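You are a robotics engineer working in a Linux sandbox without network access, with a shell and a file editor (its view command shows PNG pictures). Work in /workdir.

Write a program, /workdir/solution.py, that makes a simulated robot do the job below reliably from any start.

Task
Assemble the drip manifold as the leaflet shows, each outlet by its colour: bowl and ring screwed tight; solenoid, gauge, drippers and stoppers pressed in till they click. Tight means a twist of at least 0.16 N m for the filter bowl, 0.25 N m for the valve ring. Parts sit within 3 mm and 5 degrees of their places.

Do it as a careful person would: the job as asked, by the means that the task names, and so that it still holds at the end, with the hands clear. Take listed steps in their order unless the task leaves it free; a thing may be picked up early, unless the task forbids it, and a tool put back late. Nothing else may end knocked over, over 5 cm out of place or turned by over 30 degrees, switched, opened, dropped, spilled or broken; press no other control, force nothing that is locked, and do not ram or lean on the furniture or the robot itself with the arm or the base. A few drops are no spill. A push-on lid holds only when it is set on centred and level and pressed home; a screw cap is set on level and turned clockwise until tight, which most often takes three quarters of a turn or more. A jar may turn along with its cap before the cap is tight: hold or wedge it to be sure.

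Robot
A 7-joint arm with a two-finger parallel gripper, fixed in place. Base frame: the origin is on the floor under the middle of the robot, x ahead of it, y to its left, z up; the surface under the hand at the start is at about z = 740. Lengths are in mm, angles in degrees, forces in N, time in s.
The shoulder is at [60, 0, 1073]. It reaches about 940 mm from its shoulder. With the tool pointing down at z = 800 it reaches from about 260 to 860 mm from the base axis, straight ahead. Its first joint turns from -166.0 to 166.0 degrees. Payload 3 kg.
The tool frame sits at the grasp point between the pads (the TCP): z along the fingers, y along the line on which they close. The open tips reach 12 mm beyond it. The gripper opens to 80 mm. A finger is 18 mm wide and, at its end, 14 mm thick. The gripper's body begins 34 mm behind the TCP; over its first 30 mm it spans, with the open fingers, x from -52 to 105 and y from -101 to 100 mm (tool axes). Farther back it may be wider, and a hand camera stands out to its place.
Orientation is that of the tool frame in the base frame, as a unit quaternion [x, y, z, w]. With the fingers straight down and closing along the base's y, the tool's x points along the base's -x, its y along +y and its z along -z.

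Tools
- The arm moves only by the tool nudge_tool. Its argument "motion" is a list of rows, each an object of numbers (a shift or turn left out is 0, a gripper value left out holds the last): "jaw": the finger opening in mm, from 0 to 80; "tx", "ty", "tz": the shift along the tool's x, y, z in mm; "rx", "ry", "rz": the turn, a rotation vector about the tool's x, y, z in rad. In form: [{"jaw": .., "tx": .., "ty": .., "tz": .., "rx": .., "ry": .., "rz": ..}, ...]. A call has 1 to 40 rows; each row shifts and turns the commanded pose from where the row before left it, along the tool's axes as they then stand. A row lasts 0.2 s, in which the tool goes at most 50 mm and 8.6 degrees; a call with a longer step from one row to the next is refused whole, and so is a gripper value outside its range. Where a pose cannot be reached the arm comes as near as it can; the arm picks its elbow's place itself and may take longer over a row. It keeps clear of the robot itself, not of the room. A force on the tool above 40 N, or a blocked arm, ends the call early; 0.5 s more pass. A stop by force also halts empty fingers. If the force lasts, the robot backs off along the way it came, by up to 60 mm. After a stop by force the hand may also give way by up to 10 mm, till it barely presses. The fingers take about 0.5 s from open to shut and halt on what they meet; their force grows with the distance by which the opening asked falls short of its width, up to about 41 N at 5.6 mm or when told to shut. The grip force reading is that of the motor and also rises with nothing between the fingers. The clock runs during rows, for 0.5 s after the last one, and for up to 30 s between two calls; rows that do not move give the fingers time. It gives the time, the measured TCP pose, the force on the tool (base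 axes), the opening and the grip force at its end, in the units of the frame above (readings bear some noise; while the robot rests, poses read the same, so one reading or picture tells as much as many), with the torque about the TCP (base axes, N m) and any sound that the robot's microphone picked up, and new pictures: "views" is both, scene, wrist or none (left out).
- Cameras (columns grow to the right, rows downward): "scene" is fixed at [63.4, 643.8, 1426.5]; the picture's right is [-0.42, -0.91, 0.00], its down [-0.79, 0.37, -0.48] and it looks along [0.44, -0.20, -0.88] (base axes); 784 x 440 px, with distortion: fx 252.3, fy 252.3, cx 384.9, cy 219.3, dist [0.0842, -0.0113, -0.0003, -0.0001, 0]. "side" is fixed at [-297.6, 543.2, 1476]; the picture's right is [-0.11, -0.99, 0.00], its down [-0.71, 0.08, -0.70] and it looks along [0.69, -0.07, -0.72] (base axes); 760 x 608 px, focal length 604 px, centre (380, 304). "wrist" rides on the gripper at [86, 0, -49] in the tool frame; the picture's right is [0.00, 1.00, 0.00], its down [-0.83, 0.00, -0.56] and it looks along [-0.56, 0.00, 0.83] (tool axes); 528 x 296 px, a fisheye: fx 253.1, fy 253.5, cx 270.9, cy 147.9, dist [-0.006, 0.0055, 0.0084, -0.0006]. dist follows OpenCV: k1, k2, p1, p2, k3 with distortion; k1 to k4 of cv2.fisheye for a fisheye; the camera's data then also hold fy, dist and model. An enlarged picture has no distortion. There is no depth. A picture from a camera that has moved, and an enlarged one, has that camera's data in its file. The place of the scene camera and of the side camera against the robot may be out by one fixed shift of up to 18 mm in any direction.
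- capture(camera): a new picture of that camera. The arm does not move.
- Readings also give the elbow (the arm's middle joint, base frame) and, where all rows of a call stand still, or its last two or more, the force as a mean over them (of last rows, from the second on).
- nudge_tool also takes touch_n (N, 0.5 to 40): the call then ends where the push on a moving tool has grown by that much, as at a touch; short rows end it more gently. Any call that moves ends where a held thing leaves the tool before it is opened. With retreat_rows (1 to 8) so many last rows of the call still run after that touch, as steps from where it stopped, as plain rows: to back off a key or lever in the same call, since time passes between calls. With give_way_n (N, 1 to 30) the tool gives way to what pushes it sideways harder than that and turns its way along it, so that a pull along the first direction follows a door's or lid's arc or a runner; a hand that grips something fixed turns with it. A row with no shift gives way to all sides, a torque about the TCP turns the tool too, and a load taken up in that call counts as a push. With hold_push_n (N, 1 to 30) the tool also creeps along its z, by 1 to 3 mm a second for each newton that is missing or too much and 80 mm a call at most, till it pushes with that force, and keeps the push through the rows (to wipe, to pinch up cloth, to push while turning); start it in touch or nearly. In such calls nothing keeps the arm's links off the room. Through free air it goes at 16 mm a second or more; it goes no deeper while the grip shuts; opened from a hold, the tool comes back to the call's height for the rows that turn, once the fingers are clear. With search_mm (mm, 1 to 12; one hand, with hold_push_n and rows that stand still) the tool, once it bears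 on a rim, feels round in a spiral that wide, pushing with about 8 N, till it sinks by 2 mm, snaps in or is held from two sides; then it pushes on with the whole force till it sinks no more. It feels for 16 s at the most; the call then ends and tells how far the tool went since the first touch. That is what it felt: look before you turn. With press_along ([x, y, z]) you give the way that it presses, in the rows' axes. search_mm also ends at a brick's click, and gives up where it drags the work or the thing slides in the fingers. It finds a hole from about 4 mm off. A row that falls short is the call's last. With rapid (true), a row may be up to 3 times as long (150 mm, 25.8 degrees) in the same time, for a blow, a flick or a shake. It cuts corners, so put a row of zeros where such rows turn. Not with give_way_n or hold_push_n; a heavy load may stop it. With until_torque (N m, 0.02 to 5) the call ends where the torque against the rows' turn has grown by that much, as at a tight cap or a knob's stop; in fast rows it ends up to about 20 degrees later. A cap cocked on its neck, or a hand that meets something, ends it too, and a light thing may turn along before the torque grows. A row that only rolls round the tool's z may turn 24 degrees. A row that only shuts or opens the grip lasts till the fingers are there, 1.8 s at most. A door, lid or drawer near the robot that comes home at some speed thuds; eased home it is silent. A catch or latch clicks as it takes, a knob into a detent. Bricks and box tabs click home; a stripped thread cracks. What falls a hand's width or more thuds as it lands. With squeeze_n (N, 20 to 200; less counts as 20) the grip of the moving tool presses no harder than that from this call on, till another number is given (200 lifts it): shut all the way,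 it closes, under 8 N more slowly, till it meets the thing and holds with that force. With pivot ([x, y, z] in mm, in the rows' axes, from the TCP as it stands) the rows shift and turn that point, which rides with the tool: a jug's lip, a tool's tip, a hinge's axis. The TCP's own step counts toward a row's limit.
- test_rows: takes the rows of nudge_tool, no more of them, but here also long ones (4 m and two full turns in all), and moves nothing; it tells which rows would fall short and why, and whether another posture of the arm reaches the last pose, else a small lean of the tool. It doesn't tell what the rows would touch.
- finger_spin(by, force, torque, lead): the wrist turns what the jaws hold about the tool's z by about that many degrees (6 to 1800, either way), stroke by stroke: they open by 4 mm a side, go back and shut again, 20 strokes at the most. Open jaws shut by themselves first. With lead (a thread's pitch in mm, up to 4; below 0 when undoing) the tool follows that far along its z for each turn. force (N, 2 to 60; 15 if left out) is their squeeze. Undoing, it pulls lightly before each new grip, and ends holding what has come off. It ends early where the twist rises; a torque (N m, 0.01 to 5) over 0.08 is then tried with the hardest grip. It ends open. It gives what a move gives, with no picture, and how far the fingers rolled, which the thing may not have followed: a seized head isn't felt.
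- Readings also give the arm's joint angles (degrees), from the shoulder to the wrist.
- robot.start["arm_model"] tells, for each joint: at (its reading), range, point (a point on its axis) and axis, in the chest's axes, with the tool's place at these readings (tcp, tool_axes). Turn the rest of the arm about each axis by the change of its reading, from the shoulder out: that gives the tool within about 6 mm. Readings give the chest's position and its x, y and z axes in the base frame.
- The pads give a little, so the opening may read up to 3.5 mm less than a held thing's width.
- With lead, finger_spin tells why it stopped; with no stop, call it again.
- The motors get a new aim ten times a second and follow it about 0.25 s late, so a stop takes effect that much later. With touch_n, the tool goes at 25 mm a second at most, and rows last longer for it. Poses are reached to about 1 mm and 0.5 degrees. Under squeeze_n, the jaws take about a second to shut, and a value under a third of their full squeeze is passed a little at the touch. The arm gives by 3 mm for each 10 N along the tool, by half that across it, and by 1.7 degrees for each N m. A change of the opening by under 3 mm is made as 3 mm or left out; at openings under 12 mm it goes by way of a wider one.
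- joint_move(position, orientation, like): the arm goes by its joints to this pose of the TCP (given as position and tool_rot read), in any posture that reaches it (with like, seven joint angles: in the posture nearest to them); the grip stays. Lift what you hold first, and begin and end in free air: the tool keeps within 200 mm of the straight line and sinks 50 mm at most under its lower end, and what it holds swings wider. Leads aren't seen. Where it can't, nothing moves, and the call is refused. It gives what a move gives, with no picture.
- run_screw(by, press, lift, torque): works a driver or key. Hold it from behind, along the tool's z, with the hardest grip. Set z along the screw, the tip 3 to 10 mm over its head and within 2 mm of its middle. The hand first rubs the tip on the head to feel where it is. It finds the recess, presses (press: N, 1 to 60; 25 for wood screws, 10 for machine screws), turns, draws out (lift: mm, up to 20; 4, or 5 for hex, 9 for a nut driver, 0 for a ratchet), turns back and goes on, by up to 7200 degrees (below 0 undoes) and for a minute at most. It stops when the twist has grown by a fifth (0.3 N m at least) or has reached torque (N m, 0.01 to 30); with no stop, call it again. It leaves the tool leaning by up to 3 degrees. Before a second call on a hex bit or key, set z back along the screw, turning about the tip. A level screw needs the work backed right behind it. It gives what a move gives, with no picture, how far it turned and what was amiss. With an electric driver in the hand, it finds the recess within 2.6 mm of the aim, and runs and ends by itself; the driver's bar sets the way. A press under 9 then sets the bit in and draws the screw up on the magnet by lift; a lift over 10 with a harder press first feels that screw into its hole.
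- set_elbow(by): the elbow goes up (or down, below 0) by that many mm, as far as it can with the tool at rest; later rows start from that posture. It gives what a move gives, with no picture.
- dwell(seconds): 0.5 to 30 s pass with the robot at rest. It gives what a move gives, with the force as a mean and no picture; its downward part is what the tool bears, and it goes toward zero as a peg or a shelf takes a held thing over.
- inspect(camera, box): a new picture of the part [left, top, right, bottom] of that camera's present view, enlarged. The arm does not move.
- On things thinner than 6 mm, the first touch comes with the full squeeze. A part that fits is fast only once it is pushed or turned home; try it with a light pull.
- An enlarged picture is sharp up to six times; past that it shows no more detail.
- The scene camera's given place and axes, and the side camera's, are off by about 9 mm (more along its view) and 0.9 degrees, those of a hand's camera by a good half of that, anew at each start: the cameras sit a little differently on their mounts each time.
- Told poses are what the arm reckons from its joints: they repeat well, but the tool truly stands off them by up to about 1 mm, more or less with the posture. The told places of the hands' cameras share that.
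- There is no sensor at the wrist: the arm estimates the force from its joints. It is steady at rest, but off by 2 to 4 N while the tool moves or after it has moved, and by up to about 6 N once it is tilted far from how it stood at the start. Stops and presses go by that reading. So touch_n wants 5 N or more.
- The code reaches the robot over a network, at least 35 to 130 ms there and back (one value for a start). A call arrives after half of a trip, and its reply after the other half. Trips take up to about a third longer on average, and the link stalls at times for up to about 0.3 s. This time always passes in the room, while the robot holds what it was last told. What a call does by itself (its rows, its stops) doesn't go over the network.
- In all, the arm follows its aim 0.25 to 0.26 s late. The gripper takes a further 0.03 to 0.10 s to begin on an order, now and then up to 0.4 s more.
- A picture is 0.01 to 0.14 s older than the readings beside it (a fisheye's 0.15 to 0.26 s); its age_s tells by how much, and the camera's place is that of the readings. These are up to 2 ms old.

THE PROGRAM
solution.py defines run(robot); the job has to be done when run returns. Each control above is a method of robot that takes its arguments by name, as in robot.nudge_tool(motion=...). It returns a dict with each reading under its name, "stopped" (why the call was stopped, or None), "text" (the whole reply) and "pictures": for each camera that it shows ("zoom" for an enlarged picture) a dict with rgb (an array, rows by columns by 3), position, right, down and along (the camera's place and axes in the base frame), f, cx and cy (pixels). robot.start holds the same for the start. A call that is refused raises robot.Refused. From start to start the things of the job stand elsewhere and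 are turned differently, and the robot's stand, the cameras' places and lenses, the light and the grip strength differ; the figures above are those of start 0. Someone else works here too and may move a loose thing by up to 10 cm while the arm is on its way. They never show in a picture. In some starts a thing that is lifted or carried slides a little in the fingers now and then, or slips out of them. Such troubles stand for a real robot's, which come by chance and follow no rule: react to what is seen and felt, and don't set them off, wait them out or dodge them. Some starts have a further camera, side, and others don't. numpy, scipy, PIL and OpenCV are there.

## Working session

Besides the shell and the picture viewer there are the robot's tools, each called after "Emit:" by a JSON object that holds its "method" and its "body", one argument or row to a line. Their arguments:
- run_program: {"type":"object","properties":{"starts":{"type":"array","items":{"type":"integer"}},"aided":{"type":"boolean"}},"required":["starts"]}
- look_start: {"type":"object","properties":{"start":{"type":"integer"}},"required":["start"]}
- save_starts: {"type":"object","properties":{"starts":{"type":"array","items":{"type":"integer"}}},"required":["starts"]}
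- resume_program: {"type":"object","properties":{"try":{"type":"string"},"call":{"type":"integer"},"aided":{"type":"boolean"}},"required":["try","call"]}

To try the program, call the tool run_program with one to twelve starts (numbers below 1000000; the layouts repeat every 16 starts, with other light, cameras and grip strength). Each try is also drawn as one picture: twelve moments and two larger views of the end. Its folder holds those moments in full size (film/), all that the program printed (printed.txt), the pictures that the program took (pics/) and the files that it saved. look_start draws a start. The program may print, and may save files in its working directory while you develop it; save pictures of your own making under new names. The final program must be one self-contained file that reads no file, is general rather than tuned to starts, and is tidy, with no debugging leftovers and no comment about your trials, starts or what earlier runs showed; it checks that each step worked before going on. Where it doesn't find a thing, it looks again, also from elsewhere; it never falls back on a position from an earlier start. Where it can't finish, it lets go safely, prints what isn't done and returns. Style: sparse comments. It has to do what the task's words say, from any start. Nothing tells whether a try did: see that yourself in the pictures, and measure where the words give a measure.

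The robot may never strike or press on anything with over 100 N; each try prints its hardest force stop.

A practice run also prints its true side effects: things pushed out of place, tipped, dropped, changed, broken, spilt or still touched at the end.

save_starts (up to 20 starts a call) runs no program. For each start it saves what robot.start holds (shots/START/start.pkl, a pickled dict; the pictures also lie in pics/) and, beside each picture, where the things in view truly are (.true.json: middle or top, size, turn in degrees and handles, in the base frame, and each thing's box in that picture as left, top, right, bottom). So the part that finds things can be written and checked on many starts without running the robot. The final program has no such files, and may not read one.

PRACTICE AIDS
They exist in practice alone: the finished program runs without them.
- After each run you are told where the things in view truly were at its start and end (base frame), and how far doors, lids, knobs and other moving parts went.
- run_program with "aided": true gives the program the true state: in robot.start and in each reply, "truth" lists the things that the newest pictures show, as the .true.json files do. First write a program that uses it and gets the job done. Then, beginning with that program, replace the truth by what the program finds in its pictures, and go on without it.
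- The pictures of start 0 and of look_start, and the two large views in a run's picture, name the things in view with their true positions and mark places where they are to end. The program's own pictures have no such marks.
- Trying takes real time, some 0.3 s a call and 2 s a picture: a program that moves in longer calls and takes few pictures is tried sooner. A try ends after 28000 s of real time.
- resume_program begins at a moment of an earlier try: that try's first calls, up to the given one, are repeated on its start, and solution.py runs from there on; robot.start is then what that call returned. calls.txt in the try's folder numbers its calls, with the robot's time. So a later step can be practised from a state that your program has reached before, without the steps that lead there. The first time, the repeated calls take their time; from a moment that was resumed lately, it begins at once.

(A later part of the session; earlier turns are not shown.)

Emit:
{"method": "run_program", "body": {
  "starts": [130,131,129,141,143,128,132,133,134,135,136,137],
  "aided": true
}}

```text
start 130: the program ran to its end; ended at 1162 s after 981 calls; force stops 0; side effects: none; picture: runs/020_start130/film.png
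truly, at the start (base frame, mm): filter screen middle [269.0, 697.0, 775.0], turned -35.0 degrees; valve diaphragm middle [187.0, 439.0, 749.0], turned -106.0 degrees; diaphragm spring middle [349.0, 313.0, 749.0], turned 87.0 degrees; valve bonnet middle [209.0, 552.0, 756.0], turned 130.0 degrees; filter bowl middle [257.0, 610.0, 763.0], turned -37.0 degrees; valve ring middle [310.0, 437.0, 749.0], turned -51.0 degrees; valve solenoid middle [809.0, 179.0, 753.0], turned -40.0 degrees; pressure gauge middle [795.0, 78.0, 758.0], turned -132.0 degrees; red dripper middle [873.0, 334.0, 750.0], turned 18.0 degrees; blue dripper middle [831.0, 292.0, 750.0], turned -99.0 degrees; black outlet stopper middle [766.0, 132.0, 752.0], turned -111.0 degrees; green dripper middle [667.0, 400.0, 750.0], turned 24.0 degrees; green dripper middle [457.0, 264.0, 750.0], turned 38.0 degrees; red dripper middle [460.0, 195.0, 750.0], turned -43.0 degrees; blue dripper middle [698.0, 204.0, 750.0], turned -119.0 degrees; black outlet stopper middle [508.0, 284.0, 752.0], turned -166.0 degrees
truly, at the end (base frame, mm): filter screen middle [356.0, 565.0, 805.0], turned -45.0 degrees; valve diaphragm middle [411.0, 510.0, 810.0], turned -126.0 degrees; diaphragm spring middle [411.0, 510.0, 814.0], turned 87.0 degrees; valve bonnet middle [411.0, 511.0, 824.0], turned 113.0 degrees; filter bowl middle [356.0, 565.0, 826.0], turned 68.0 degrees; valve ring middle [411.0, 510.0, 807.0], turned -8.0 degrees; valve solenoid middle [411.0, 511.0, 855.0], turned -80.0 degrees; pressure gauge middle [457.0, 463.0, 808.0], turned 102.0 degrees; red dripper middle [482.0, 409.0, 813.0], turned -73.0 degrees; blue dripper middle [568.0, 382.0, 813.0], turned -47.0 degrees; black outlet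 stopper middle [597.0, 353.0, 807.0], turned -85.0 degrees; green dripper middle [567.0, 324.0, 813.0], turned -46.0 degrees; green dripper middle [512.0, 438.0, 813.0], turned -28.0 degrees; red dripper middle [540.0, 410.0, 813.0], turned -36.0 degrees; blue dripper middle [510.0, 380.0, 813.0], turned -63.0 degrees; black outlet stopper middle [539.0, 352.0, 807.0], turned -145.0 degrees

start 131: the program ran to its end; ended at 1099 s after 899 calls; force stops 0; side effects: none; picture: runs/020_start131/film.png
truly, at the start (base frame, mm): filter screen middle [381.0, 286.0, 775.0], turned -74.0 degrees; valve diaphragm middle [384.0, 546.0, 749.0], turned -105.0 degrees; diaphragm spring middle [340.0, 434.0, 749.0], turned -73.0 degrees; valve bonnet middle [438.0, 466.0, 756.0], turned -110.0 degrees; filter bowl middle [547.0, 444.0, 763.0], turned 108.0 degrees; valve ring middle [423.0, 194.0, 749.0], turned 90.0 degrees; valve solenoid middle [698.0, -283.0, 753.0], turned -41.0 degrees; pressure gauge middle [671.0, -379.0, 758.0], turned -12.0 degrees; red dripper middle [661.0, -139.0, 750.0], turned 69.0 degrees; blue dripper middle [378.0, -330.0, 750.0], turned 106.0 degrees; black outlet stopper middle [456.0, 63.0, 752.0], turned -56.0 degrees; green dripper middle [377.0, -112.0, 750.0], turned 10.0 degrees; green dripper middle [430.0, -107.0, 750.0], turned -99.0 degrees; red dripper middle [645.0, -37.0, 750.0], turned 12.0 degrees; blue dripper middle [340.0, -201.0, 750.0], turned -66.0 degrees; black outlet stopper middle [455.0, -352.0, 752.0], turned -111.0 degrees
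truly, at the end (base frame, mm): filter screen middle [550.0, 250.0, 805.0], turned -65.0 degrees; valve diaphragm middle [551.0, 172.0, 810.0], turned -174.0 degrees; diaphragm spring middle [550.0, 172.0, 814.0], turned -143.0 degrees; valve bonnet middle [550.0, 172.0, 824.0], turned -165.0 degrees; filter bowl middle [551.0, 250.0, 826.0], turned 133.0 degrees; valve ring middle [550.0, 172.0, 807.0], turned 161.0 degrees; valve solenoid middle [550.0, 172.0, 855.0], turned -106.0 degrees; pressure gauge middle [550.0, 106.0, 808.0], turned -152.0 degrees; red dripper middle [571.0, 10.0, 813.0], turned -50.0 degrees; blue dripper middle [529.0, 10.0, 813.0], turned -99.0 degrees; black outlet stopper middle [571.0, -70.0, 807.0], turned -106.0 degrees; green dripper middle [571.0, 50.0, 813.0], turned -52.0 degrees; green dripper middle [529.0, -70.0, 813.0], turned -44.0 degrees; red dripper middle [529.0, 50.0, 813.0], turned -121.0 degrees; blue dripper middle [571.0, -30.0, 813.0], turned -62.0 degrees; black outlet stopper middle [529.0, -30.0, 807.0], turned -69.0 degrees

start 129: the program ran to its end; ended at 1250 s after 1136 calls; force stops 0; side effects: drip outlet4 on the floor; picture: runs/020_start129/film.png
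truly, at the start (base frame, mm): filter screen middle [510.0, 570.0, 775.0], turned 118.0 degrees; valve diaphragm middle [414.0, 275.0, 749.0], turned -152.0 degrees; diaphragm spring middle [444.0, 188.0, 749.0], turned -28.0 degrees; valve bonnet middle [752.0, 446.0, 756.0], turned 70.0 degrees; filter bowl middle [614.0, 377.0, 763.0], turned 10.0 degrees; valve ring middle [410.0, 390.0, 749.0], turned -33.0 degrees; valve solenoid middle [352.0, -87.0, 753.0], turned -45.0 degrees; pressure gauge middle [330.0, -181.0, 758.0], turned 122.0 degrees; red dripper middle [546.0, -370.0, 750.0], turned -105.0 degrees; blue dripper middle [376.0, -285.0, 750.0], turned -115.0 degrees; black outlet stopper middle [450.0, -52.0, 752.0], turned -175.0 degrees; green dripper middle [662.0, 84.0, 750.0], turned 166.0 degrees; green dripper middle [372.0, 143.0, 750.0], turned 29.0 degrees; red dripper middle [496.0, -430.0, 750.0], turned -139.0 degrees; blue dripper middle [739.0, -175.0, 750.0], turned -94.0 degrees; black outlet stopper middle [349.0, -21.0, 752.0], turned 57.0 degrees
truly, at the end (base frame, mm): filter screen middle [552.0, 247.0, 805.0], turned 79.0 degrees; valve diaphragm middle [552.0, 169.0, 810.0], turned -155.0 degrees; diaphragm spring middle [552.0, 169.0, 814.0], turned -26.0 degrees; valve bonnet middle [551.0, 169.0, 824.0], turned -151.0 degrees; filter bowl middle [552.0, 248.0, 826.0], turned 64.0 degrees; valve ring middle [551.0, 170.0, 807.0], turned 51.0 degrees; valve solenoid middle [551.0, 169.0, 855.0], turned -155.0 degrees; pressure gauge middle [551.0, 104.0, 808.0], turned 28.0 degrees; red dripper middle [572.0, 8.0, 813.0], turned -61.0 degrees; blue dripper middle [530.0, 8.0, 813.0], turned -111.0 degrees; black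 outlet stopper middle [571.0, -72.0, 807.0], turned -123.0 degrees; green dripper middle [572.0, 48.0, 813.0], turned -60.0 degrees; green dripper middle [-286.0, -173.0, 10.0], turned -79.0 degrees; red dripper middle [530.0, 48.0, 813.0], turned -98.0 degrees; blue dripper middle [572.0, -32.0, 813.0], turned -39.0 degrees; black outlet stopper middle [530.0, -32.0, 807.0], turned 125.0 degrees
Stopped, as no green dripper can be found. Not fitted: green dripper.

start 141: the program ran to its end; ended at 1122 s after 917 calls; force stops 0; side effects: none; picture: runs/020_start141/film.png
truly, at the start (base frame, mm): filter screen middle [230.0, 649.0, 775.0], turned 64.0 degrees; valve diaphragm middle [376.0, 640.0, 749.0], turned 146.0 degrees; diaphragm spring middle [134.0, 569.0, 749.0], turned -56.0 degrees; valve bonnet middle [143.0, 496.0, 756.0], turned 134.0 degrees; filter bowl middle [204.0, 453.0, 763.0], turned 103.0 degrees; valve ring middle [67.0, 635.0, 749.0], turned -47.0 degrees; valve solenoid middle [345.0, 368.0, 753.0], turned -103.0 degrees; pressure gauge middle [638.0, 43.0, 758.0], turned 180.0 degrees; red dripper middle [525.0, 493.0, 750.0], turned -49.0 degrees; blue dripper middle [374.0, 301.0, 750.0], turned -101.0 degrees; black outlet stopper middle [440.0, 165.0, 752.0], turned 81.0 degrees; green dripper middle [551.0, 21.0, 750.0], turned 44.0 degrees; green dripper middle [287.0, 250.0, 750.0], turned 103.0 degrees; red dripper middle [595.0, 501.0, 750.0], turned 131.0 degrees; blue dripper middle [729.0, 340.0, 750.0], turned 66.0 degrees; black outlet stopper middle [279.0, 311.0, 752.0], turned -127.0 degrees
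truly, at the end (base frame, mm): filter screen middle [284.0, 566.0, 805.0], turned 43.0 degrees; valve diaphragm middle [338.0, 510.0, 810.0], turned 116.0 degrees; diaphragm spring middle [338.0, 510.0, 814.0], turned -87.0 degrees; valve bonnet middle [338.0, 510.0, 824.0], turned 129.0 degrees; filter bowl middle [283.0, 566.0, 826.0], turned 158.0 degrees; valve ring middle [338.0, 511.0, 807.0], turned -30.0 degrees; valve solenoid middle [338.0, 510.0, 855.0], turned -21.0 degrees; pressure gauge middle [384.0, 464.0, 808.0], turned 40.0 degrees; red dripper middle [409.0, 409.0, 813.0], turned -75.0 degrees; blue dripper middle [437.0, 381.0, 813.0], turned -86.0 degrees; black outlet stopper middle [465.0, 352.0, 807.0], turned 61.0 degrees; green dripper middle [493.0, 324.0, 813.0], turned -35.0 degrees; green dripper middle [439.0, 439.0, 813.0], turned -5.0 degrees; red dripper middle [467.0, 410.0, 813.0], turned 6.0 degrees; blue dripper middle [495.0, 382.0, 813.0], turned -15.0 degrees; black outlet stopper middle [523.0, 353.0, 807.0], turned -117.0 degrees

start 143: the program ran to its end; ended at 375 s after 327 calls; force stops 0; side effects: none; picture: runs/020_start143/film.png
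truly, at the start (base frame, mm): filter screen middle [413.0, 656.0, 775.0], turned -156.0 degrees; valve diaphragm middle [362.0, 779.0, 749.0], turned 136.0 degrees; diaphragm spring middle [326.0, 347.0, 749.0], turned 115.0 degrees; valve bonnet middle [278.0, 783.0, 756.0], turned -130.0 degrees; filter bowl middle [244.0, 622.0, 763.0], turned -19.0 degrees; valve ring middle [271.0, 428.0, 749.0], turned 175.0 degrees; valve solenoid middle [411.0, 261.0, 753.0], turned 97.0 degrees; pressure gauge middle [680.0, 2.0, 758.0], turned -145.0 degrees; red dripper middle [503.0, 109.0, 750.0], turned 171.0 degrees; blue dripper middle [621.0, 559.0, 750.0], turned 166.0 degrees; black outlet stopper middle [728.0, 35.0, 752.0], turned -11.0 degrees; green dripper middle [776.0, 439.0, 750.0], turned 132.0 degrees; green dripper middle [667.0, 387.0, 750.0], turned 60.0 degrees; red dripper middle [444.0, 335.0, 750.0], turned -43.0 degrees; blue dripper middle [567.0, 51.0, 750.0], turned -108.0 degrees; black outlet stopper middle [468.0, 196.0, 752.0], turned -163.0 degrees
truly, at the end (base frame, mm): filter screen middle [356.0, 570.0, 805.0], turned -137.0 degrees; valve diaphragm middle [352.0, 867.0, 749.0], turned 129.0 degrees; diaphragm spring middle [326.0, 347.0, 749.0], turned 115.0 degrees; valve bonnet middle [278.0, 783.0, 756.0], turned -130.0 degrees; filter bowl middle [357.0, 570.0, 826.0], turned -35.0 degrees; valve ring middle [271.0, 428.0, 749.0], turned 175.0 degrees; valve solenoid middle [411.0, 261.0, 753.0], turned 97.0 degrees; pressure gauge middle [680.0, 2.0, 758.0], turned -145.0 degrees; red dripper middle [503.0, 109.0, 750.0], turned 171.0 degrees; blue dripper middle [621.0, 559.0, 750.0], turned 166.0 degrees; black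 outlet stopper middle [728.0, 35.0, 752.0], turned -11.0 degrees; green dripper middle [776.0, 439.0, 750.0], turned 132.0 degrees; green dripper middle [667.0, 387.0, 750.0], turned 60.0 degrees; red dripper middle [444.0, 335.0, 750.0], turned -43.0 degrees; blue dripper middle [567.0, 51.0, 750.0], turned -108.0 degrees; black outlet stopper middle [468.0, 196.0, 752.0], turned -163.0 degrees
Stopped, as the diaphragm couldn't be fitted. Not fitted: diaphragm, spring, bonnet, valve ring, solenoid, gauge, green dripper, red dripper, blue dripper, black stopper, red dripper, blue dripper, black stopper, green dripper.

start 128: the program ran to its end; ended at 1365 s after 1178 calls; force stops 0; side effects: none; picture: runs/020_start128/film.png
truly, at the start (base frame, mm): filter screen middle [369.0, 741.0, 775.0], turned -96.0 degrees; valve diaphragm middle [258.0, 789.0, 749.0], turned 127.0 degrees; diaphragm spring middle [324.0, 711.0, 749.0], turned 100.0 degrees; valve bonnet middle [132.0, 687.0, 756.0], turned 115.0 degrees; filter bowl middle [16.0, 615.0, 763.0], turned -159.0 degrees; valve ring middle [100.0, 559.0, 749.0], turned -71.0 degrees; valve solenoid middle [747.0, 291.0, 753.0], turned -137.0 degrees; pressure gauge middle [688.0, 175.0, 758.0], turned -149.0 degrees; red dripper middle [319.0, 293.0, 750.0], turned -149.0 degrees; blue dripper middle [716.0, 469.0, 750.0], turned -167.0 degrees; black outlet stopper middle [679.0, 91.0, 750.0], turned -105.0 degrees; green dripper middle [497.0, 502.0, 750.0], turned -129.0 degrees; green dripper middle [546.0, 297.0, 750.0], turned -108.0 degrees; red dripper middle [543.0, 552.0, 750.0], turned 100.0 degrees; blue dripper middle [749.0, 397.0, 750.0], turned 85.0 degrees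; black outlet stopper middle [575.0, 462.0, 752.0], turned -165.0 degrees
truly, at the end (base frame, mm): filter screen middle [248.0, 597.0, 805.0], turned -41.0 degrees; valve diaphragm middle [303.0, 541.0, 810.0], turned -174.0 degrees; diaphragm spring middle [303.0, 541.0, 814.0], turned 91.0 degrees; valve bonnet middle [303.0, 542.0, 824.0], turned 106.0 degrees; filter bowl middle [247.0, 596.0, 826.0], turned -163.0 degrees; valve ring middle [303.0, 542.0, 807.0], turned -169.0 degrees; valve solenoid middle [303.0, 542.0, 855.0], turned -27.0 degrees; pressure gauge middle [350.0, 495.0, 808.0], turned 87.0 degrees; red dripper middle [433.0, 443.0, 813.0], turned 122.0 degrees; blue dripper middle [404.0, 413.0, 813.0], turned -44.0 degrees; black outlet stopper middle [432.0, 385.0, 807.0], turned -78.0 degrees; green dripper middle [461.0, 357.0, 813.0], turned 65.0 degrees; green dripper middle [404.0, 471.0, 813.0], turned -25.0 degrees; red dripper middle [375.0, 441.0, 813.0], turned -45.0 degrees; blue dripper middle [461.0, 415.0, 813.0], turned -15.0 degrees; black outlet stopper middle [490.0, 387.0, 807.0], turned -171.0 degrees

start 132: the program ran to its end; ended at 1173 s after 960 calls; force stops 0; side effects: none; picture: runs/020_start132/film.png
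truly, at the start (base frame, mm): filter screen middle [280.0, 816.0, 775.0], turned -38.0 degrees; valve diaphragm middle [232.0, 396.0, 749.0], turned -9.0 degrees; diaphragm spring middle [403.0, 647.0, 749.0], turned -129.0 degrees; valve bonnet middle [328.0, 322.0, 756.0], turned -56.0 degrees; filter bowl middle [398.0, 278.0, 763.0], turned -3.0 degrees; valve ring middle [205.0, 596.0, 749.0], turned 117.0 degrees; valve solenoid middle [705.0, 319.0, 753.0], turned 83.0 degrees; pressure gauge middle [579.0, -8.0, 758.0], turned 65.0 degrees; red dripper middle [541.0, 163.0, 750.0], turned -100.0 degrees; blue dripper middle [479.0, 176.0, 750.0], turned 46.0 degrees; black outlet stopper middle [379.0, 213.0, 752.0], turned 113.0 degrees; green dripper middle [535.0, 37.0, 750.0], turned 104.0 degrees; green dripper middle [825.0, 315.0, 750.0], turned -161.0 degrees; red dripper middle [824.0, 53.0, 750.0], turned -31.0 degrees; blue dripper middle [635.0, 204.0, 750.0], turned -54.0 degrees; black outlet stopper middle [695.0, 137.0, 752.0], turned 122.0 degrees
truly, at the end (base frame, mm): filter screen middle [352.0, 498.0, 805.0], turned -133.0 degrees; valve diaphragm middle [407.0, 443.0, 810.0], turned -44.0 degrees; diaphragm spring middle [407.0, 443.0, 814.0], turned -115.0 degrees; valve bonnet middle [406.0, 443.0, 824.0], turned -71.0 degrees; filter bowl middle [352.0, 498.0, 826.0], turned 45.0 degrees; valve ring middle [407.0, 442.0, 807.0], turned 110.0 degrees; valve solenoid middle [406.0, 443.0, 855.0], turned 48.0 degrees; pressure gauge middle [454.0, 396.0, 808.0], turned -29.0 degrees; red dripper middle [479.0, 341.0, 813.0], turned -55.0 degrees; blue dripper middle [565.0, 314.0, 813.0], turned -36.0 degrees; black outlet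 stopper middle [535.0, 284.0, 807.0], turned 104.0 degrees; green dripper middle [508.0, 371.0, 813.0], turned -3.0 degrees; green dripper middle [563.0, 256.0, 813.0], turned -23.0 degrees; red dripper middle [537.0, 342.0, 813.0], turned -3.0 degrees; blue dripper middle [507.0, 313.0, 813.0], turned -69.0 degrees; black outlet stopper middle [593.0, 286.0, 807.0], turned 173.0 degrees

start 133: the program ran to its end; ended at 1074 s after 845 calls; force stops 0; side effects: none; picture: runs/020_start133/film.png
truly, at the start (base frame, mm): filter screen middle [621.0, 18.0, 775.0], turned 138.0 degrees; valve diaphragm middle [590.0, -174.0, 749.0], turned 104.0 degrees; diaphragm spring middle [695.0, -291.0, 749.0], turned -179.0 degrees; valve bonnet middle [498.0, 6.0, 756.0], turned 94.0 degrees; filter bowl middle [607.0, -358.0, 763.0], turned -100.0 degrees; valve ring middle [816.0, -260.0, 749.0], turned -65.0 degrees; valve solenoid middle [43.0, -467.0, 753.0], turned 20.0 degrees; pressure gauge middle [318.0, -797.0, 758.0], turned 123.0 degrees; red dripper middle [461.0, -442.0, 750.0], turned 63.0 degrees; blue dripper middle [208.0, -291.0, 750.0], turned 33.0 degrees; black outlet stopper middle [238.0, -376.0, 752.0], turned -8.0 degrees; green dripper middle [52.0, -714.0, 750.0], turned -62.0 degrees; green dripper middle [314.0, -706.0, 750.0], turned 6.0 degrees; red dripper middle [-106.0, -620.0, 750.0], turned -151.0 degrees; blue dripper middle [-39.0, -504.0, 750.0], turned 130.0 degrees; black outlet stopper middle [183.0, -603.0, 752.0], turned -55.0 degrees
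truly, at the end (base frame, mm): filter screen middle [496.0, -288.0, 805.0], turned 73.0 degrees; valve diaphragm middle [440.0, -342.0, 810.0], turned 63.0 degrees; diaphragm spring middle [441.0, -343.0, 814.0], turned 156.0 degrees; valve bonnet middle [440.0, -342.0, 824.0], turned 18.0 degrees; filter bowl middle [497.0, -288.0, 826.0], turned -11.0 degrees; valve ring middle [441.0, -342.0, 807.0], turned 33.0 degrees; valve solenoid middle [440.0, -342.0, 855.0], turned -84.0 degrees; pressure gauge middle [393.0, -388.0, 808.0], turned -118.0 degrees; red dripper middle [338.0, -412.0, 813.0], turned -159.0 degrees; blue dripper middle [310.0, -498.0, 813.0], turned -94.0 degrees; black outlet stopper middle [281.0, -525.0, 807.0], turned -60.0 degrees; green dripper middle [367.0, -442.0, 813.0], turned -95.0 degrees; green dripper middle [252.0, -495.0, 813.0], turned -123.0 degrees; red dripper middle [339.0, -470.0, 813.0], turned -107.0 degrees; blue dripper middle [310.0, -440.0, 813.0], turned -89.0 degrees; black outlet stopper middle [281.0, -467.0, 807.0], turned -33.0 degrees

start 134: the program ran to its end; ended at 1127 s after 948 calls; force stops 0; side effects: none; picture: runs/020_start134/film.png
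truly, at the start (base frame, mm): filter screen middle [666.0, 536.0, 775.0], turned -60.0 degrees; valve diaphragm middle [671.0, 182.0, 749.0], turned -95.0 degrees; diaphragm spring middle [710.0, 330.0, 749.0], turned -179.0 degrees; valve bonnet middle [436.0, 433.0, 756.0], turned -40.0 degrees; filter bowl middle [651.0, 409.0, 763.0], turned 149.0 degrees; valve ring middle [368.0, 248.0, 749.0], turned 130.0 degrees; valve solenoid middle [693.0, -121.0, 753.0], turned -120.0 degrees; pressure gauge middle [762.0, -235.0, 758.0], turned 113.0 degrees; red dripper middle [451.0, 122.0, 750.0], turned 139.0 degrees; blue dripper middle [327.0, -236.0, 750.0], turned -48.0 degrees; black outlet stopper middle [423.0, -51.0, 752.0], turned -57.0 degrees; green dripper middle [778.0, -339.0, 750.0], turned 115.0 degrees; green dripper middle [684.0, -203.0, 750.0], turned 136.0 degrees; red dripper middle [723.0, -301.0, 750.0], turned -21.0 degrees; blue dripper middle [546.0, -455.0, 750.0], turned -118.0 degrees; black outlet stopper middle [377.0, -80.0, 752.0], turned -77.0 degrees
truly, at the end (base frame, mm): filter screen middle [549.0, 201.0, 805.0], turned -30.0 degrees; valve diaphragm middle [549.0, 123.0, 810.0], turned -114.0 degrees; diaphragm spring middle [549.0, 123.0, 814.0], turned 146.0 degrees; valve bonnet middle [549.0, 123.0, 824.0], turned -100.0 degrees; filter bowl middle [549.0, 201.0, 826.0], turned 140.0 degrees; valve ring middle [549.0, 123.0, 807.0], turned 12.0 degrees; valve solenoid middle [549.0, 123.0, 855.0], turned 46.0 degrees; pressure gauge middle [549.0, 57.0, 808.0], turned -42.0 degrees; red dripper middle [528.0, 1.0, 813.0], turned -123.0 degrees; blue dripper middle [529.0, -39.0, 813.0], turned -114.0 degrees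; black outlet stopper middle [571.0, -119.0, 807.0], turned -24.0 degrees; green dripper middle [529.0, -119.0, 813.0], turned -78.0 degrees; green dripper middle [570.0, 1.0, 813.0], turned -57.0 degrees; red dripper middle [571.0, -39.0, 813.0], turned -39.0 degrees; blue dripper middle [571.0, -79.0, 813.0], turned -61.0 degrees; black outlet stopper middle [529.0, -79.0, 807.0], turned -110.0 degrees

start 135: the program ran to its end; ended at 1137 s after 955 calls; force stops 0; side effects: none; picture: runs/020_start135/film.png
truly, at the start (base frame, mm): filter screen middle [-2.0, 761.0, 775.0], turned 115.0 degrees; valve diaphragm middle [272.0, 698.0, 749.0], turned -130.0 degrees; diaphragm spring middle [364.0, 277.0, 749.0], turned -102.0 degrees; valve bonnet middle [225.0, 792.0, 756.0], turned -86.0 degrees; filter bowl middle [219.0, 429.0, 763.0], turned 100.0 degrees; valve ring middle [102.0, 512.0, 749.0], turned 112.0 degrees; valve solenoid middle [699.0, 82.0, 753.0], turned 17.0 degrees; pressure gauge middle [420.0, 162.0, 758.0], turned 159.0 degrees; red dripper middle [444.0, 101.0, 750.0], turned -40.0 degrees; blue dripper middle [573.0, 483.0, 750.0], turned -41.0 degrees; black outlet stopper middle [607.0, -23.0, 752.0], turned 41.0 degrees; green dripper middle [315.0, 361.0, 750.0], turned 147.0 degrees; green dripper middle [308.0, 260.0, 750.0], turned 19.0 degrees; red dripper middle [490.0, 59.0, 750.0], turned -8.0 degrees; blue dripper middle [670.0, 169.0, 750.0], turned -6.0 degrees; black outlet stopper middle [422.0, 260.0, 752.0], turned -14.0 degrees
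truly, at the end (base frame, mm): filter screen middle [283.0, 566.0, 805.0], turned 90.0 degrees; valve diaphragm middle [339.0, 510.0, 810.0], turned -131.0 degrees; diaphragm spring middle [339.0, 511.0, 814.0], turned -77.0 degrees; valve bonnet middle [338.0, 512.0, 824.0], turned -76.0 degrees; filter bowl middle [283.0, 566.0, 826.0], turned 140.0 degrees; valve ring middle [338.0, 511.0, 807.0], turned 72.0 degrees; valve solenoid middle [338.0, 512.0, 855.0], turned -6.0 degrees; pressure gauge middle [385.0, 464.0, 808.0], turned 4.0 degrees; red dripper middle [468.0, 411.0, 813.0], turned -15.0 degrees; blue dripper middle [438.0, 382.0, 813.0], turned 3.0 degrees; black outlet stopper middle [466.0, 353.0, 807.0], turned 115.0 degrees; green dripper middle [495.0, 325.0, 813.0], turned -35.0 degrees; green dripper middle [440.0, 440.0, 813.0], turned -5.0 degrees; red dripper middle [410.0, 410.0, 813.0], turned -77.0 degrees; blue dripper middle [496.0, 383.0, 813.0], turned -17.0 degrees; black outlet stopper middle [524.0, 355.0, 807.0], turned -8.0 degrees

start 136: the program ran to its end; ended at 1282 s after 1081 calls; force stops 0; side effects: none; picture: runs/020_start136/film.png
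truly, at the start (base frame, mm): filter screen middle [289.0, 837.0, 775.0], turned -172.0 degrees; valve diaphragm middle [146.0, 526.0, 749.0], turned 96.0 degrees; diaphragm spring middle [147.0, 614.0, 749.0], turned -108.0 degrees; valve bonnet middle [242.0, 613.0, 756.0], turned 38.0 degrees; filter bowl middle [452.0, 742.0, 763.0], turned -163.0 degrees; valve ring middle [285.0, 398.0, 749.0], turned 33.0 degrees; valve solenoid middle [738.0, 417.0, 753.0], turned -92.0 degrees; pressure gauge middle [585.0, 564.0, 758.0], turned -19.0 degrees; red dripper middle [534.0, 323.0, 750.0], turned -151.0 degrees; blue dripper middle [407.0, 429.0, 750.0], turned -154.0 degrees; black outlet stopper middle [861.0, 191.0, 752.0], turned -120.0 degrees; green dripper middle [427.0, 223.0, 750.0], turned 22.0 degrees; green dripper middle [797.0, 49.0, 750.0], turned -170.0 degrees; red dripper middle [803.0, 142.0, 750.0], turned -120.0 degrees; blue dripper middle [643.0, 472.0, 750.0], turned -175.0 degrees; black outlet stopper middle [439.0, 364.0, 752.0], turned 117.0 degrees
truly, at the end (base frame, mm): filter screen middle [389.0, 600.0, 805.0], turned 82.0 degrees; valve diaphragm middle [444.0, 544.0, 810.0], turned 98.0 degrees; diaphragm spring middle [444.0, 543.0, 814.0], turned -163.0 degrees; valve bonnet middle [444.0, 543.0, 824.0], turned 7.0 degrees; filter bowl middle [389.0, 599.0, 826.0], turned -141.0 degrees; valve ring middle [444.0, 544.0, 807.0], turned 51.0 degrees; valve solenoid middle [444.0, 543.0, 855.0], turned -42.0 degrees; pressure gauge middle [490.0, 497.0, 808.0], turned 126.0 degrees; red dripper middle [515.0, 442.0, 813.0], turned -54.0 degrees; blue dripper middle [601.0, 415.0, 813.0], turned 143.0 degrees; black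 outlet stopper middle [571.0, 385.0, 807.0], turned -140.0 degrees; green dripper middle [544.0, 472.0, 813.0], turned -27.0 degrees; green dripper middle [599.0, 357.0, 813.0], turned -22.0 degrees; red dripper middle [573.0, 443.0, 813.0], turned -35.0 degrees; blue dripper middle [543.0, 414.0, 813.0], turned 72.0 degrees; black outlet stopper middle [629.0, 386.0, 807.0], turned 152.0 degrees

start 137: the program ran to its end; ended at 1173 s after 969 calls; force stops 0; side effects: none; picture: runs/020_start137/film.png
truly, at the start (base frame, mm): filter screen middle [309.0, 673.0, 775.0], turned 52.0 degrees; valve diaphragm middle [139.0, 756.0, 749.0], turned -38.0 degrees; diaphragm spring middle [-42.0, 797.0, 749.0], turned 36.0 degrees; valve bonnet middle [143.0, 471.0, 756.0], turned -107.0 degrees; filter bowl middle [42.0, 635.0, 763.0], turned -150.0 degrees; valve ring middle [103.0, 564.0, 749.0], turned 38.0 degrees; valve solenoid middle [631.0, 227.0, 753.0], turned -25.0 degrees; pressure gauge middle [570.0, 415.0, 758.0], turned 130.0 degrees; red dripper middle [424.0, 568.0, 750.0], turned -25.0 degrees; blue dripper middle [425.0, 165.0, 750.0], turned -94.0 degrees; black outlet stopper middle [706.0, 120.0, 752.0], turned 55.0 degrees; green dripper middle [478.0, 80.0, 750.0], turned -70.0 degrees; green dripper middle [407.0, 257.0, 750.0], turned -124.0 degrees; red dripper middle [542.0, 80.0, 750.0], turned -169.0 degrees; blue dripper middle [293.0, 335.0, 750.0], turned 164.0 degrees; black outlet stopper middle [260.0, 376.0, 752.0], turned 20.0 degrees
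truly, at the end (base frame, mm): filter screen middle [251.0, 602.0, 805.0], turned 66.0 degrees; valve diaphragm middle [305.0, 546.0, 810.0], turned -106.0 degrees; diaphragm spring middle [305.0, 546.0, 814.0], turned 63.0 degrees; valve bonnet middle [305.0, 546.0, 824.0], turned -148.0 degrees; filter bowl middle [250.0, 603.0, 826.0], turned -141.0 degrees; valve ring middle [305.0, 547.0, 807.0], turned 48.0 degrees; valve solenoid middle [305.0, 546.0, 855.0], turned -49.0 degrees; pressure gauge middle [351.0, 499.0, 808.0], turned 79.0 degrees; red dripper middle [375.0, 445.0, 813.0], turned -77.0 degrees; blue dripper middle [403.0, 416.0, 813.0], turned -45.0 degrees; black outlet stopper middle [489.0, 388.0, 807.0], turned 95.0 degrees; green dripper middle [405.0, 474.0, 813.0], turned -6.0 degrees; green dripper middle [458.0, 359.0, 813.0], turned -48.0 degrees; red dripper middle [433.0, 445.0, 813.0], turned 5.0 degrees; blue dripper middle [461.0, 417.0, 813.0], turned 5.0 degrees; black outlet stopper middle [431.0, 387.0, 807.0], turned 14.0 degrees
```

```bash
cd /workdir/dev; grep -v "learn \[\|sink" ../runs/020_start129/log.txt | cut -c1-260 | tail -22; echo ======; grep -v "sink" ../runs/020_start143/log.txt | cut -c1-200 | grep -A24 "== diaphragm"; for r in ../runs/020_*; do echo $r; grep "TROUBLE\|LOST\|SEARCH\|RETAKE\|TAMP\|CALL\|twists?" $r/log.txt | cut -c1-150 | sort | uniq -c | head -8; done
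```

```text
  seen [ 0.2  0.  -0.1] 0.0
  in hand [ 3.8 -0.  19.8] w 18.7 190
  track [-0.1  0.   0. ] score 0.50/0.50 n394 191
  port [ 0.9 -0.5  0. ] 103 2 192
  aim yaw 40 cost 1.5 lift 0 [  -6.   10.    0.  136.   12.   43. -146.]
== green dripper t 1078.8
 pick green dripper [-154.6 -178.5    9.8] tilt 89 pitch 0 cost 1.3 t 1078.8
  seen [-0.6 -0.1 -0.1] 0.7
  in hand [18.8  0.   4.2] w 18.3 197
  parked [-218.3 -133.9   10. ] tilt 90
 pick green dripper [-216.4 -134.5    9.9] tilt 91 pitch 45 cost 1.1 t 1109.9
  seen [ 0.4 -0.2 -0.1] 0.5
  in hand [ 9.4  0.  19.5] w 18.7 203
    CALL j 0 t1127.3; p: [437.5, 162.0, 978.8]; force: [0.2, -2.5, -2.7]; moment: [0.05, 0.28, 0.06]; width: 0.0; g: 28.7; heard: thud | the held thing left the tool; the commanded pose is now the measured one
  TROUBLE the arm didn't get there: the held thing left the tool; the commanded pose is now the measured one t 1127.3
    CALL n 3 t1128.5; p: [436.4, 164.2, 980.0]; force: [-1.8, 1.0, -1.8]; mf: [-1.75, 1.29, -1.68]; moment: [-0.02, -0.1, -0.1]; width: 0.0; g: 28.1; heard: thud, thud | 
  LOST at [-175.8 -115.2  240. ]
survey 2 t 1167.2
survey 1 t 1194.8
survey 1 t 1222.2
survey 1 t 1248.5
END t 1249.7 pics 294 cpu 107 fitted 15
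======
== diaphragm t 211.7
 pick diaphragm [-407.2  149.9    8.9] tilt 0 pitch -12 cost 2.8 t 211.7
    learn [-222.  149.] [] 58
    learn [-467.  193.] [('diaphragm', 0, 0.96), ('red dripper', 90, 0.52), ('red dripper', 90, 0.51)] 59
    learn [-407.  150.] [('diaphragm', 0, 0.02)] 60
  TROUBLE the diaphragm isn't where it was t 218.0
    learn [-478.  205.] [('diaphragm', 0, 0.97), ('diaphragm', 135, 0.55), ('red dripper', 90, 0.36)] 62
  TROUBLE the diaphragm lies where the hand can't take it t 230.7
    learn [-478.  205.] [('diaphragm', 0, 0.98), ('diaphragm', 135, 0.49), ('red dripper', 90, 0.34)] 64
  TROUBLE the diaphragm lies where the hand can't take it t 236.9
    learn [-478.  205.] [('diaphragm', 0, 0.98), ('diaphragm', 135, 0.5), ('red dripper', 90, 0.32)] 66
  TROUBLE the diaphragm lies where the hand can't take it t 242.9
    learn [-478.  205.] [('diaphragm', 0, 0.98), ('diaphragm', 135, 0.48), ('red dripper', 90, 0.3)] 68
  TROUBLE the diaphragm lies where the hand can't take it t 249.7
    learn [-478.  205.] [('diaphragm', 0, 0.98), ('diaphragm', 135, 0.55), ('red dripper', 90, 0.29)] 70
  TROUBLE the diaphragm lies where the hand can't take it t 256.5
    learn [-478.  205.] [('diaphragm', 0, 0.98), ('diaphragm', 135, 0.51), ('red dripper', 90, 0.28)] 72
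  TROUBLE the diaphragm lies where the hand can't take it t 263.1
    learn [-478.  205.] [('diaphragm', 0, 0.98), ('diaphragm', 135, 0.54), ('red dripper', 90, 0.31)] 74
  TROUBLE the diaphragm lies where the hand can't take it t 269.4
    learn [-478.  205.] [('diaphragm', 0, 0.98), ('diaphragm', 135, 0.5), ('red dripper', 90, 0.34)] 76
  TROUBLE the diaphragm lies where the hand can't take it t 275.7
    learn [-478.  205.] [('diaphragm', 0, 0.98), ('diaphragm', 135, 0.5), ('red dripper', 90, 0.29)] 78
  TROUBLE the diaphragm lies where the hand can't take it t 282.2
    learn [-478.  205.] [('diaphragm', 0, 0.98), ('diaphragm', 135, 0.51), ('red dripper', 90, 0.29)] 80
../runs/020_start128
      1     CALL j 0 t844.7; p: [333.0, 312.1, 886.6]; force: [-1.0, -0.2, 0.8]; moment: [0.11, -0.16, 0.02]; width: 0.0; g: 29.2; heard: thud | the held thin
      1   LOST at [  -0.3 -141.6  146.2]
      1   SEARCH 11.1
      1   SEARCH 11.2
      1   TROUBLE the arm didn't get there: the held thing left the tool; the commanded pose is now the measured one t 844.7
      1   TROUBLE the fingers didn't close on the green dripper t 714.8
      1   TROUBLE the green dripper isn't where it was t 1277.1
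      1   TROUBLE the green dripper isn't where it was t 734.0
../runs/020_start129
      1     CALL j 0 t1127.3; p: [437.5, 162.0, 978.8]; force: [0.2, -2.5, -2.7]; moment: [0.05, 0.28, 0.06]; width: 0.0; g: 28.7; heard: thud | the held thin
      1     CALL n 3 t1128.5; p: [436.4, 164.2, 980.0]; force: [-1.8, 1.0, -1.8]; mf: [-1.75, 1.29, -1.68]; moment: [-0.02, -0.1, -0.1]; width: 0.0; g: 28.1; 
      1    twists? [-0.04, -0.01, 0.09, -0.07, -0.1, -0.1]
      1    twists? [0.09, 0.07, -0.07, -0.08, -0.11, -0.06]
      1   LOST at [-175.8 -115.2  240. ]
      1   SEARCH 10.7
      1   TROUBLE no clear way was found t 493.4
      1   TROUBLE the arm didn't get there: the held thing left the tool; the commanded pose is now the measured one t 1127.3
../runs/020_start130
      1   TROUBLE the diaphragm isn't where it was t 219.1
../runs/020_start131
../runs/020_start132
      1   SEARCH 10.3
      1   SEARCH 9.4
      1   TROUBLE the filter bowl isn't where it was t 113.7
../runs/020_start133
../runs/020_start134
      1     CALL n 4 t118.0; p: [652.4, 408.1, 832.2]; force: [-1.4, 0.4, 0.2]; moment: [-0.02, -0.15, -0.02]; width: 0.0; g: 29.6 | stopped in row 4: the hel
      1   LOST at [-468.4  102.3   92.7]
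      1   TROUBLE the blue dripper isn't where it was t 944.6
      1   TROUBLE the diaphragm lies where the hand can't take it t 254.9
      1   TROUBLE the hand didn't get there: stopped in row 4: the held thing left the tool; the commanded pose is now the measured one t 118.0
../runs/020_start135
      1   SEARCH 8.7
      1   SEARCH 9.5
      1   TROUBLE the port isn't where it was t 372.2
      1   TROUBLE the port isn't where it was t 380.8
      1   TROUBLE the port isn't where it was t 388.9
      1   TROUBLE the port isn't where it was t 397.1
      1   TROUBLE the port isn't where it was t 406.4
      1   TROUBLE the port isn't where it was t 415.4
../runs/020_start136
      1     CALL j 0 t862.7; p: [438.0, 398.4, 925.9]; force: [1.8, -2.2, -0.2]; moment: [0.22, -0.04, 0.03]; width: 0.0; g: 26.4; heard: thud | the held thin
      1   LOST at [ -84.1 -106.2  186.6]
      1   TROUBLE the arm didn't get there: the held thing left the tool; the commanded pose is now the measured one t 862.7
      1   TROUBLE the blue dripper isn't where it was t 1057.4
      1   TROUBLE the filter bowl isn't where it was t 105.6
      1   TROUBLE the filter bowl isn't where it was t 115.1
      1   TROUBLE the green dripper isn't where it was t 1200.9
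../runs/020_start137
      1     CALL n 3 t232.2; p: [138.5, 755.8, 823.8]; force: [-0.3, -0.8, 0.1]; mf: [-0.3, -0.75, 0.08]; moment: [-0.03, -0.07, 0.13]; width: 0.0; g: 28.6 | 
      1     CALL n 4 t231.6; p: [138.4, 755.8, 823.9]; force: [-0.3, -0.6, 0.2]; moment: [-0.06, -0.07, 0.15]; width: 0.0; g: 28.9 | stopped in row 4: the hel
      1   LOST at [-447.7   28.    84. ]
      1   TROUBLE the gauge isn't where it was t 601.5
      1   TROUBLE the gauge isn't where it was t 613.2
      1   TROUBLE the gauge isn't where it was t 621.5
      1   TROUBLE the hand didn't get there: stopped in row 4: the held thing left the tool; the commanded pose is now the measured one t 231.6
../runs/020_start141
      1   SEARCH 8.6
../runs/020_start143
      1   TROUBLE the diaphragm isn't where it was t 218.0
      1   TROUBLE the diaphragm lies where the hand can't take it t 230.7
      1   TROUBLE the diaphragm lies where the hand can't take it t 236.9
      1   TROUBLE the diaphragm lies where the hand can't take it t 242.9
      1   TROUBLE the diaphragm lies where the hand can't take it t 249.7
      1   TROUBLE the diaphragm lies where the hand can't take it t 256.5
      1   TROUBLE the diaphragm lies where the hand can't take it t 263.1
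      1   TROUBLE the diaphragm lies where the hand can't take it t 269.4
```

```bash
cd /workdir/dev; grep -v "sink" ../runs/020_start135/log.txt | cut -c1-170 | sed -n '/== bonnet/,/== solenoid/p' | grep -v "turned"; echo =====; grep -v "sink\|learn" ../runs/020_start129/log.txt | cut -c1-170 | sed -n '/== filter bowl/,/== solenoid/p' | grep -B3 -A3 "twists\|TROUBLE"
```

```text
== bonnet t 302.9
 pick bonnet [-461.8  119.1   16.1] tilt 1 pitch -12 cost 0.4 t 302.9
    learn [-288.  118.] [] 82
    learn [-462.  119.] [('bonnet', 1, 0.89), ('bonnet', 0, 0.87), ('bonnet', 115, 0.58)] 83
  seen [ 0.7 -0.1  0.1] 0.2
  in hand [ 3.3  0.  20.4] w 30.7 84
  track [-0.1  0.2  0.2] score 0.72/0.72 n399 85
  port [-0.1  0.5  0. ] 30 1 86
  aim yaw -50 cost 0.9 lift 0 [ 59.  19.   2. 128.  10.  22. -33.]
  home? [0.5 0.6 1.2] tilt 2.1 score 0.87 agree 0.95 87
== valve ring t 347.6
 pick valve ring [-349.8 -165.6    9.1] tilt 0 pitch 0 cost 0.1 t 347.6
    learn [-350. -166.] [('valve ring', 1, 0.81), ('valve ring', 1, 0.8), ('valve ring', 180, 0.57)] 89
  seen [-0.6  0.4  0.1] 0.7
  in hand [ 0.1  0.  16.8] w 58.5 90
  track [0.3 0.  0. ] score 0.63/0.63 n390 91
  port [ 1.6 -0.3 -0. ] 11 1 92
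realign [-0.3 -0.5  0. ] -0.012757164015113176 187 93
  TROUBLE the port isn't where it was t 372.2
  track [0.3 0.  0. ] score 0.59/0.59 n390 94
  port [ 1.2  0.3 -0. ] 8 1 95
realign [ 0.2 -0.1 -0.1] 0.012025179151748944 157 96
  TROUBLE the port isn't where it was t 380.8
  track [0.4 0.2 0. ] score 0.68/0.67 n390 97
  port [1.2 0.3 0. ] 7 1 98
realign [-0.2  0.2 -0.1] 0.032402257109652055 144 99
  TROUBLE the port isn't where it was t 388.9
  track [0.4 0.  0. ] score 0.69/0.68 n390 100
  port [1.6 0.3 0. ] 5 1 101
realign [ 0.  -0.5  0.1] -0.08452124301430786 179 102
  TROUBLE the port isn't where it was t 397.1
  track [0.2 0.  0. ] score 0.69/0.68 n390 103
  port [1.3 0.1 0. ] 8 1 104
realign [-0.1  0.3 -0. ] 0.06578585524772507 171 105
  TROUBLE the port isn't where it was t 406.4
  track [0.1 0.2 0. ] score 0.65/0.65 n390 106
  port [ 1.2  0.3 -0. ] 8 1 107
realign [ 0.4 -0.1 -0.2] 0.028250344556965956 150 108
  TROUBLE the port isn't where it was t 415.4
  track [0.1 0.6 0. ] score 0.63/0.63 n390 109
  port [-0.5  1.6  0. ] 20 1 110
  aim yaw -30 cost 0.9 lift 0 [ 56.  18.   6. 120.  -3.  42. -42.]
  screw from 7.1 -86.0 14.0
   twists [0.64, 0.69]
realign [-1.   0.3 -0.2] -0.08939299065184514 249 111
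== solenoid t 550.5
=====
   turned 596 left 4.5 False [-1.9  3.6 -0.5] -0.15 43.3
   turned 846 left 2.7 False [-3.   5.   0.7] -0.21 43.3
   turned 1081 left 0.9 True [-4.2  1.2 -0.3] -0.24 42.9
   twists [0.15, 0.25, 0.91]
realign [ 0.5  0.7 -0.1] -0.3128413172845512 222 63
== diaphragm t 207.0
 pick diaphragm [-285.3 -137.7    8.9] tilt 1 pitch 0 cost 0.4 t 207.0
--
   turned 974 left 3.4 False [-6.2 -0.2  1.5] 0.11 58.5
   turned 1079 left 2.2 False [-3.9 -1.8 -0.2] 0.06 58.9
   turned 1124 left 1.5 False [-5.  -1.7  0.9] 0.05 58.9
   twists? [0.09, 0.07, -0.07, -0.08, -0.11, -0.06]
   turned 1184 left 0.7 False [-6.6  3.   1. ] -0.08 58.9
   twists? [-0.04, -0.01, 0.09, -0.07, -0.1, -0.1]
   turned 1240 left 1.0 True [-1.8  2.3 -0.6] -0.52 58.9
   twists [0.59, 0.76]
realign [ 1.9  0.5 -0.1] 0.059468054853084595 230 93
== solenoid t 479.8
```

```bash
cd /workdir/dev; grep -v "sink" ../runs/020_start128/log.txt | cut -c1-170 | grep -B12 -A12 "didn't close"; echo =====; grep -v "sink" ../runs/020_start134/log.txt | cut -c1-170 | grep -B6 -A8 "can't take"; echo ====;  grep -v "sink" ../runs/020_start137/log.txt | cut -c1-170 | sed -n '/== gauge/,/in hand/p'
```

```text
  in hand [ 0.5  0.  29. ] w 39.3 123
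  track [0.1 0.8 0.2] score 0.80/0.77 n376 124
  port [0.1 0.8 0.1] 92 3 125
  aim yaw -140 cost 0.6 lift 0 [ 60.  20.  -0. 123.  -2.  37.  65.]
== green dripper t 695.4
 pick green dripper [-14.6 107.4  10. ] tilt 89 pitch 0 cost 0.7 t 695.4
    learn [-17. 175.] [('red dripper', 90, 0.74), ('red dripper', 90, 0.74), ('red dripper', 90, 0.61)] 127
    learn [-178.  199.] [] 128
    learn [-62.  68.] [] 129
    learn [177.  97.] [] 130
    learn [-15. 107.] [('green dripper', 89, 0.76), ('green dripper', 90, 0.75), ('green dripper', 90, 0.7)] 131
  seen [ 0.2  0.3 -0.1] 1.0
  TROUBLE the fingers didn't close on the green dripper t 714.8
 pick green dripper [-14.7 107.7   9.9] tilt 89 pitch 10 cost 1.4 t 718.5
    learn [187.   5.] [('green dripper', 90, 0.74), ('green dripper', 90, 0.62)] 133
    learn [ 6. 57.] [] 134
    learn [-15. 108.] [('green dripper', 89, 0.07)] 135
    learn [-167.   31.] [] 137
    learn [-52.  58.] [('black stopper', 90, 0.15), ('black stopper', 90, 0.13), ('black stopper', 0, 0.05)] 138
    learn [  8. 182.] [('red dripper', 90, 0.81), ('green dripper', 90, 0.79), ('red dripper', 90, 0.67)] 139
    learn [227. -58.] [] 140
    learn [-76.  60.] [] 142
    learn [-164.   29.] [] 143
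  TROUBLE the green dripper isn't where it was t 734.0
 pick green dripper [164.6  -4.5  10. ] tilt 90 pitch -10 cost 3.0 t 736.4
=====
    learn [-255.  117.] [('diaphragm', 0, 0.96), ('diaphragm', 135, 0.56), ('red dripper', 90, 0.37)] 77
    learn [-162.   60.] [] 78
    learn [-236.  122.] [('diaphragm', 0, 0.96), ('diaphragm', 135, 0.57), ('red dripper', 90, 0.39)] 79
    learn [-18.  59.] [] 81
    learn [-196.   60.] [] 82
    learn [-209.   29.] [('black stopper', 90, 0.09), ('black stopper', 0, 0.0)] 83
  TROUBLE the diaphragm lies where the hand can't take it t 254.9
 pick diaphragm [-241.4  121.1    8.9] tilt 0 pitch 0 cost 0.2 t 258.1
    learn [-184.   66.] [] 85
    learn [-241.  121.] [('diaphragm', 0, 0.95), ('diaphragm', 0, 0.95), ('diaphragm', 135, 0.49)] 86
  seen [-0.7  0.6  0.1] 0.1
  in hand [-0.3 -0.  23.1] w 9.2 87
  track [-2.2  0.   0.2] score 0.40/0.16 n397 88
  port [-0.2  0.6  0.1] 53 1 89
  aim yaw 40 cost 1.5 lift 0 [  15.   11.   -1.  137.    0.   32. -116.]
====
== gauge t 595.3
 pick gauge [104.1 103.   14.9] tilt 47 pitch 10 cost 4.1 t 595.3
    learn [207. 102.] [] 114
    learn [207. -34.] [] 115
    learn [70. 74.] [('gauge', 0, 0.77), ('gauge', 88, 0.72), ('valve ring', 90, 0.23)] 116
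    learn [104. 103.] [('gauge', 0, 0.76), ('gauge', 88, 0.71), ('valve ring', 90, 0.24)] 117
  TROUBLE the gauge isn't where it was t 601.5
 pick gauge [96.8 97.  17.5] tilt 0 pitch 0 cost 0.3 t 606.8
    learn [276. -14.] [] 119
    learn [97. 97.] [('gauge', 0, 0.63), ('gauge', 47, 0.6), ('gauge', 0, 0.46)] 120
  TROUBLE the gauge isn't where it was t 613.2
 pick gauge [ 98.6 107.   17.5] tilt 0 pitch 0 cost 0.7 t 617.6
    learn [198. -79.] [] 122
    learn [190. -39.] [] 123
    learn [ 99. 107.] [('gauge', 0, 0.8), ('gauge', 90, 0.69), ('gauge', 0, 0.45)] 124
  TROUBLE the gauge isn't where it was t 621.5
 pick gauge [97.5 96.9 17.4] tilt 0 pitch 0 cost 3.1 t 626.2
    learn [278. -15.] [] 126
    learn [97. 97.] [('gauge', 0, 0.79), ('gauge', 91, 0.68), ('gauge', 0, 0.63)] 127
  seen [ 0.7  0.7 -0. ] 0.5
  in hand [ 0.2  0.  29.1] w 39.2 128
```

```bash
cd /workdir/dev; export OMP_NUM_THREADS=1 OPENBLAS_NUM_THREADS=1; cat v3.py; C=4 S=300 python3 v3.py 020_start137:117,120,124,127 020_start135:92,95,101,110
```

```text
from data2 import *
import sys
ims=[]
for a in sys.argv[1:]:
    r,ns=a.split(':'); P=load(r)
    for i in map(int,ns.split(',')):
        v=V(P,i); v.bench.mask(v); p=v.bench.learn(v,v.point); im=draw(v,[p] if p else []); im[v.hidden>0]=im[v.hidden>0]//2+np.uint8([60,0,60]); cv2.drawMarker(im,tuple(map(int,v.project(v.point))),(255,255,255)); ims.append(im)
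mont(ims,int(os.environ.get("C",6)),int(os.environ.get("S",220)))
```

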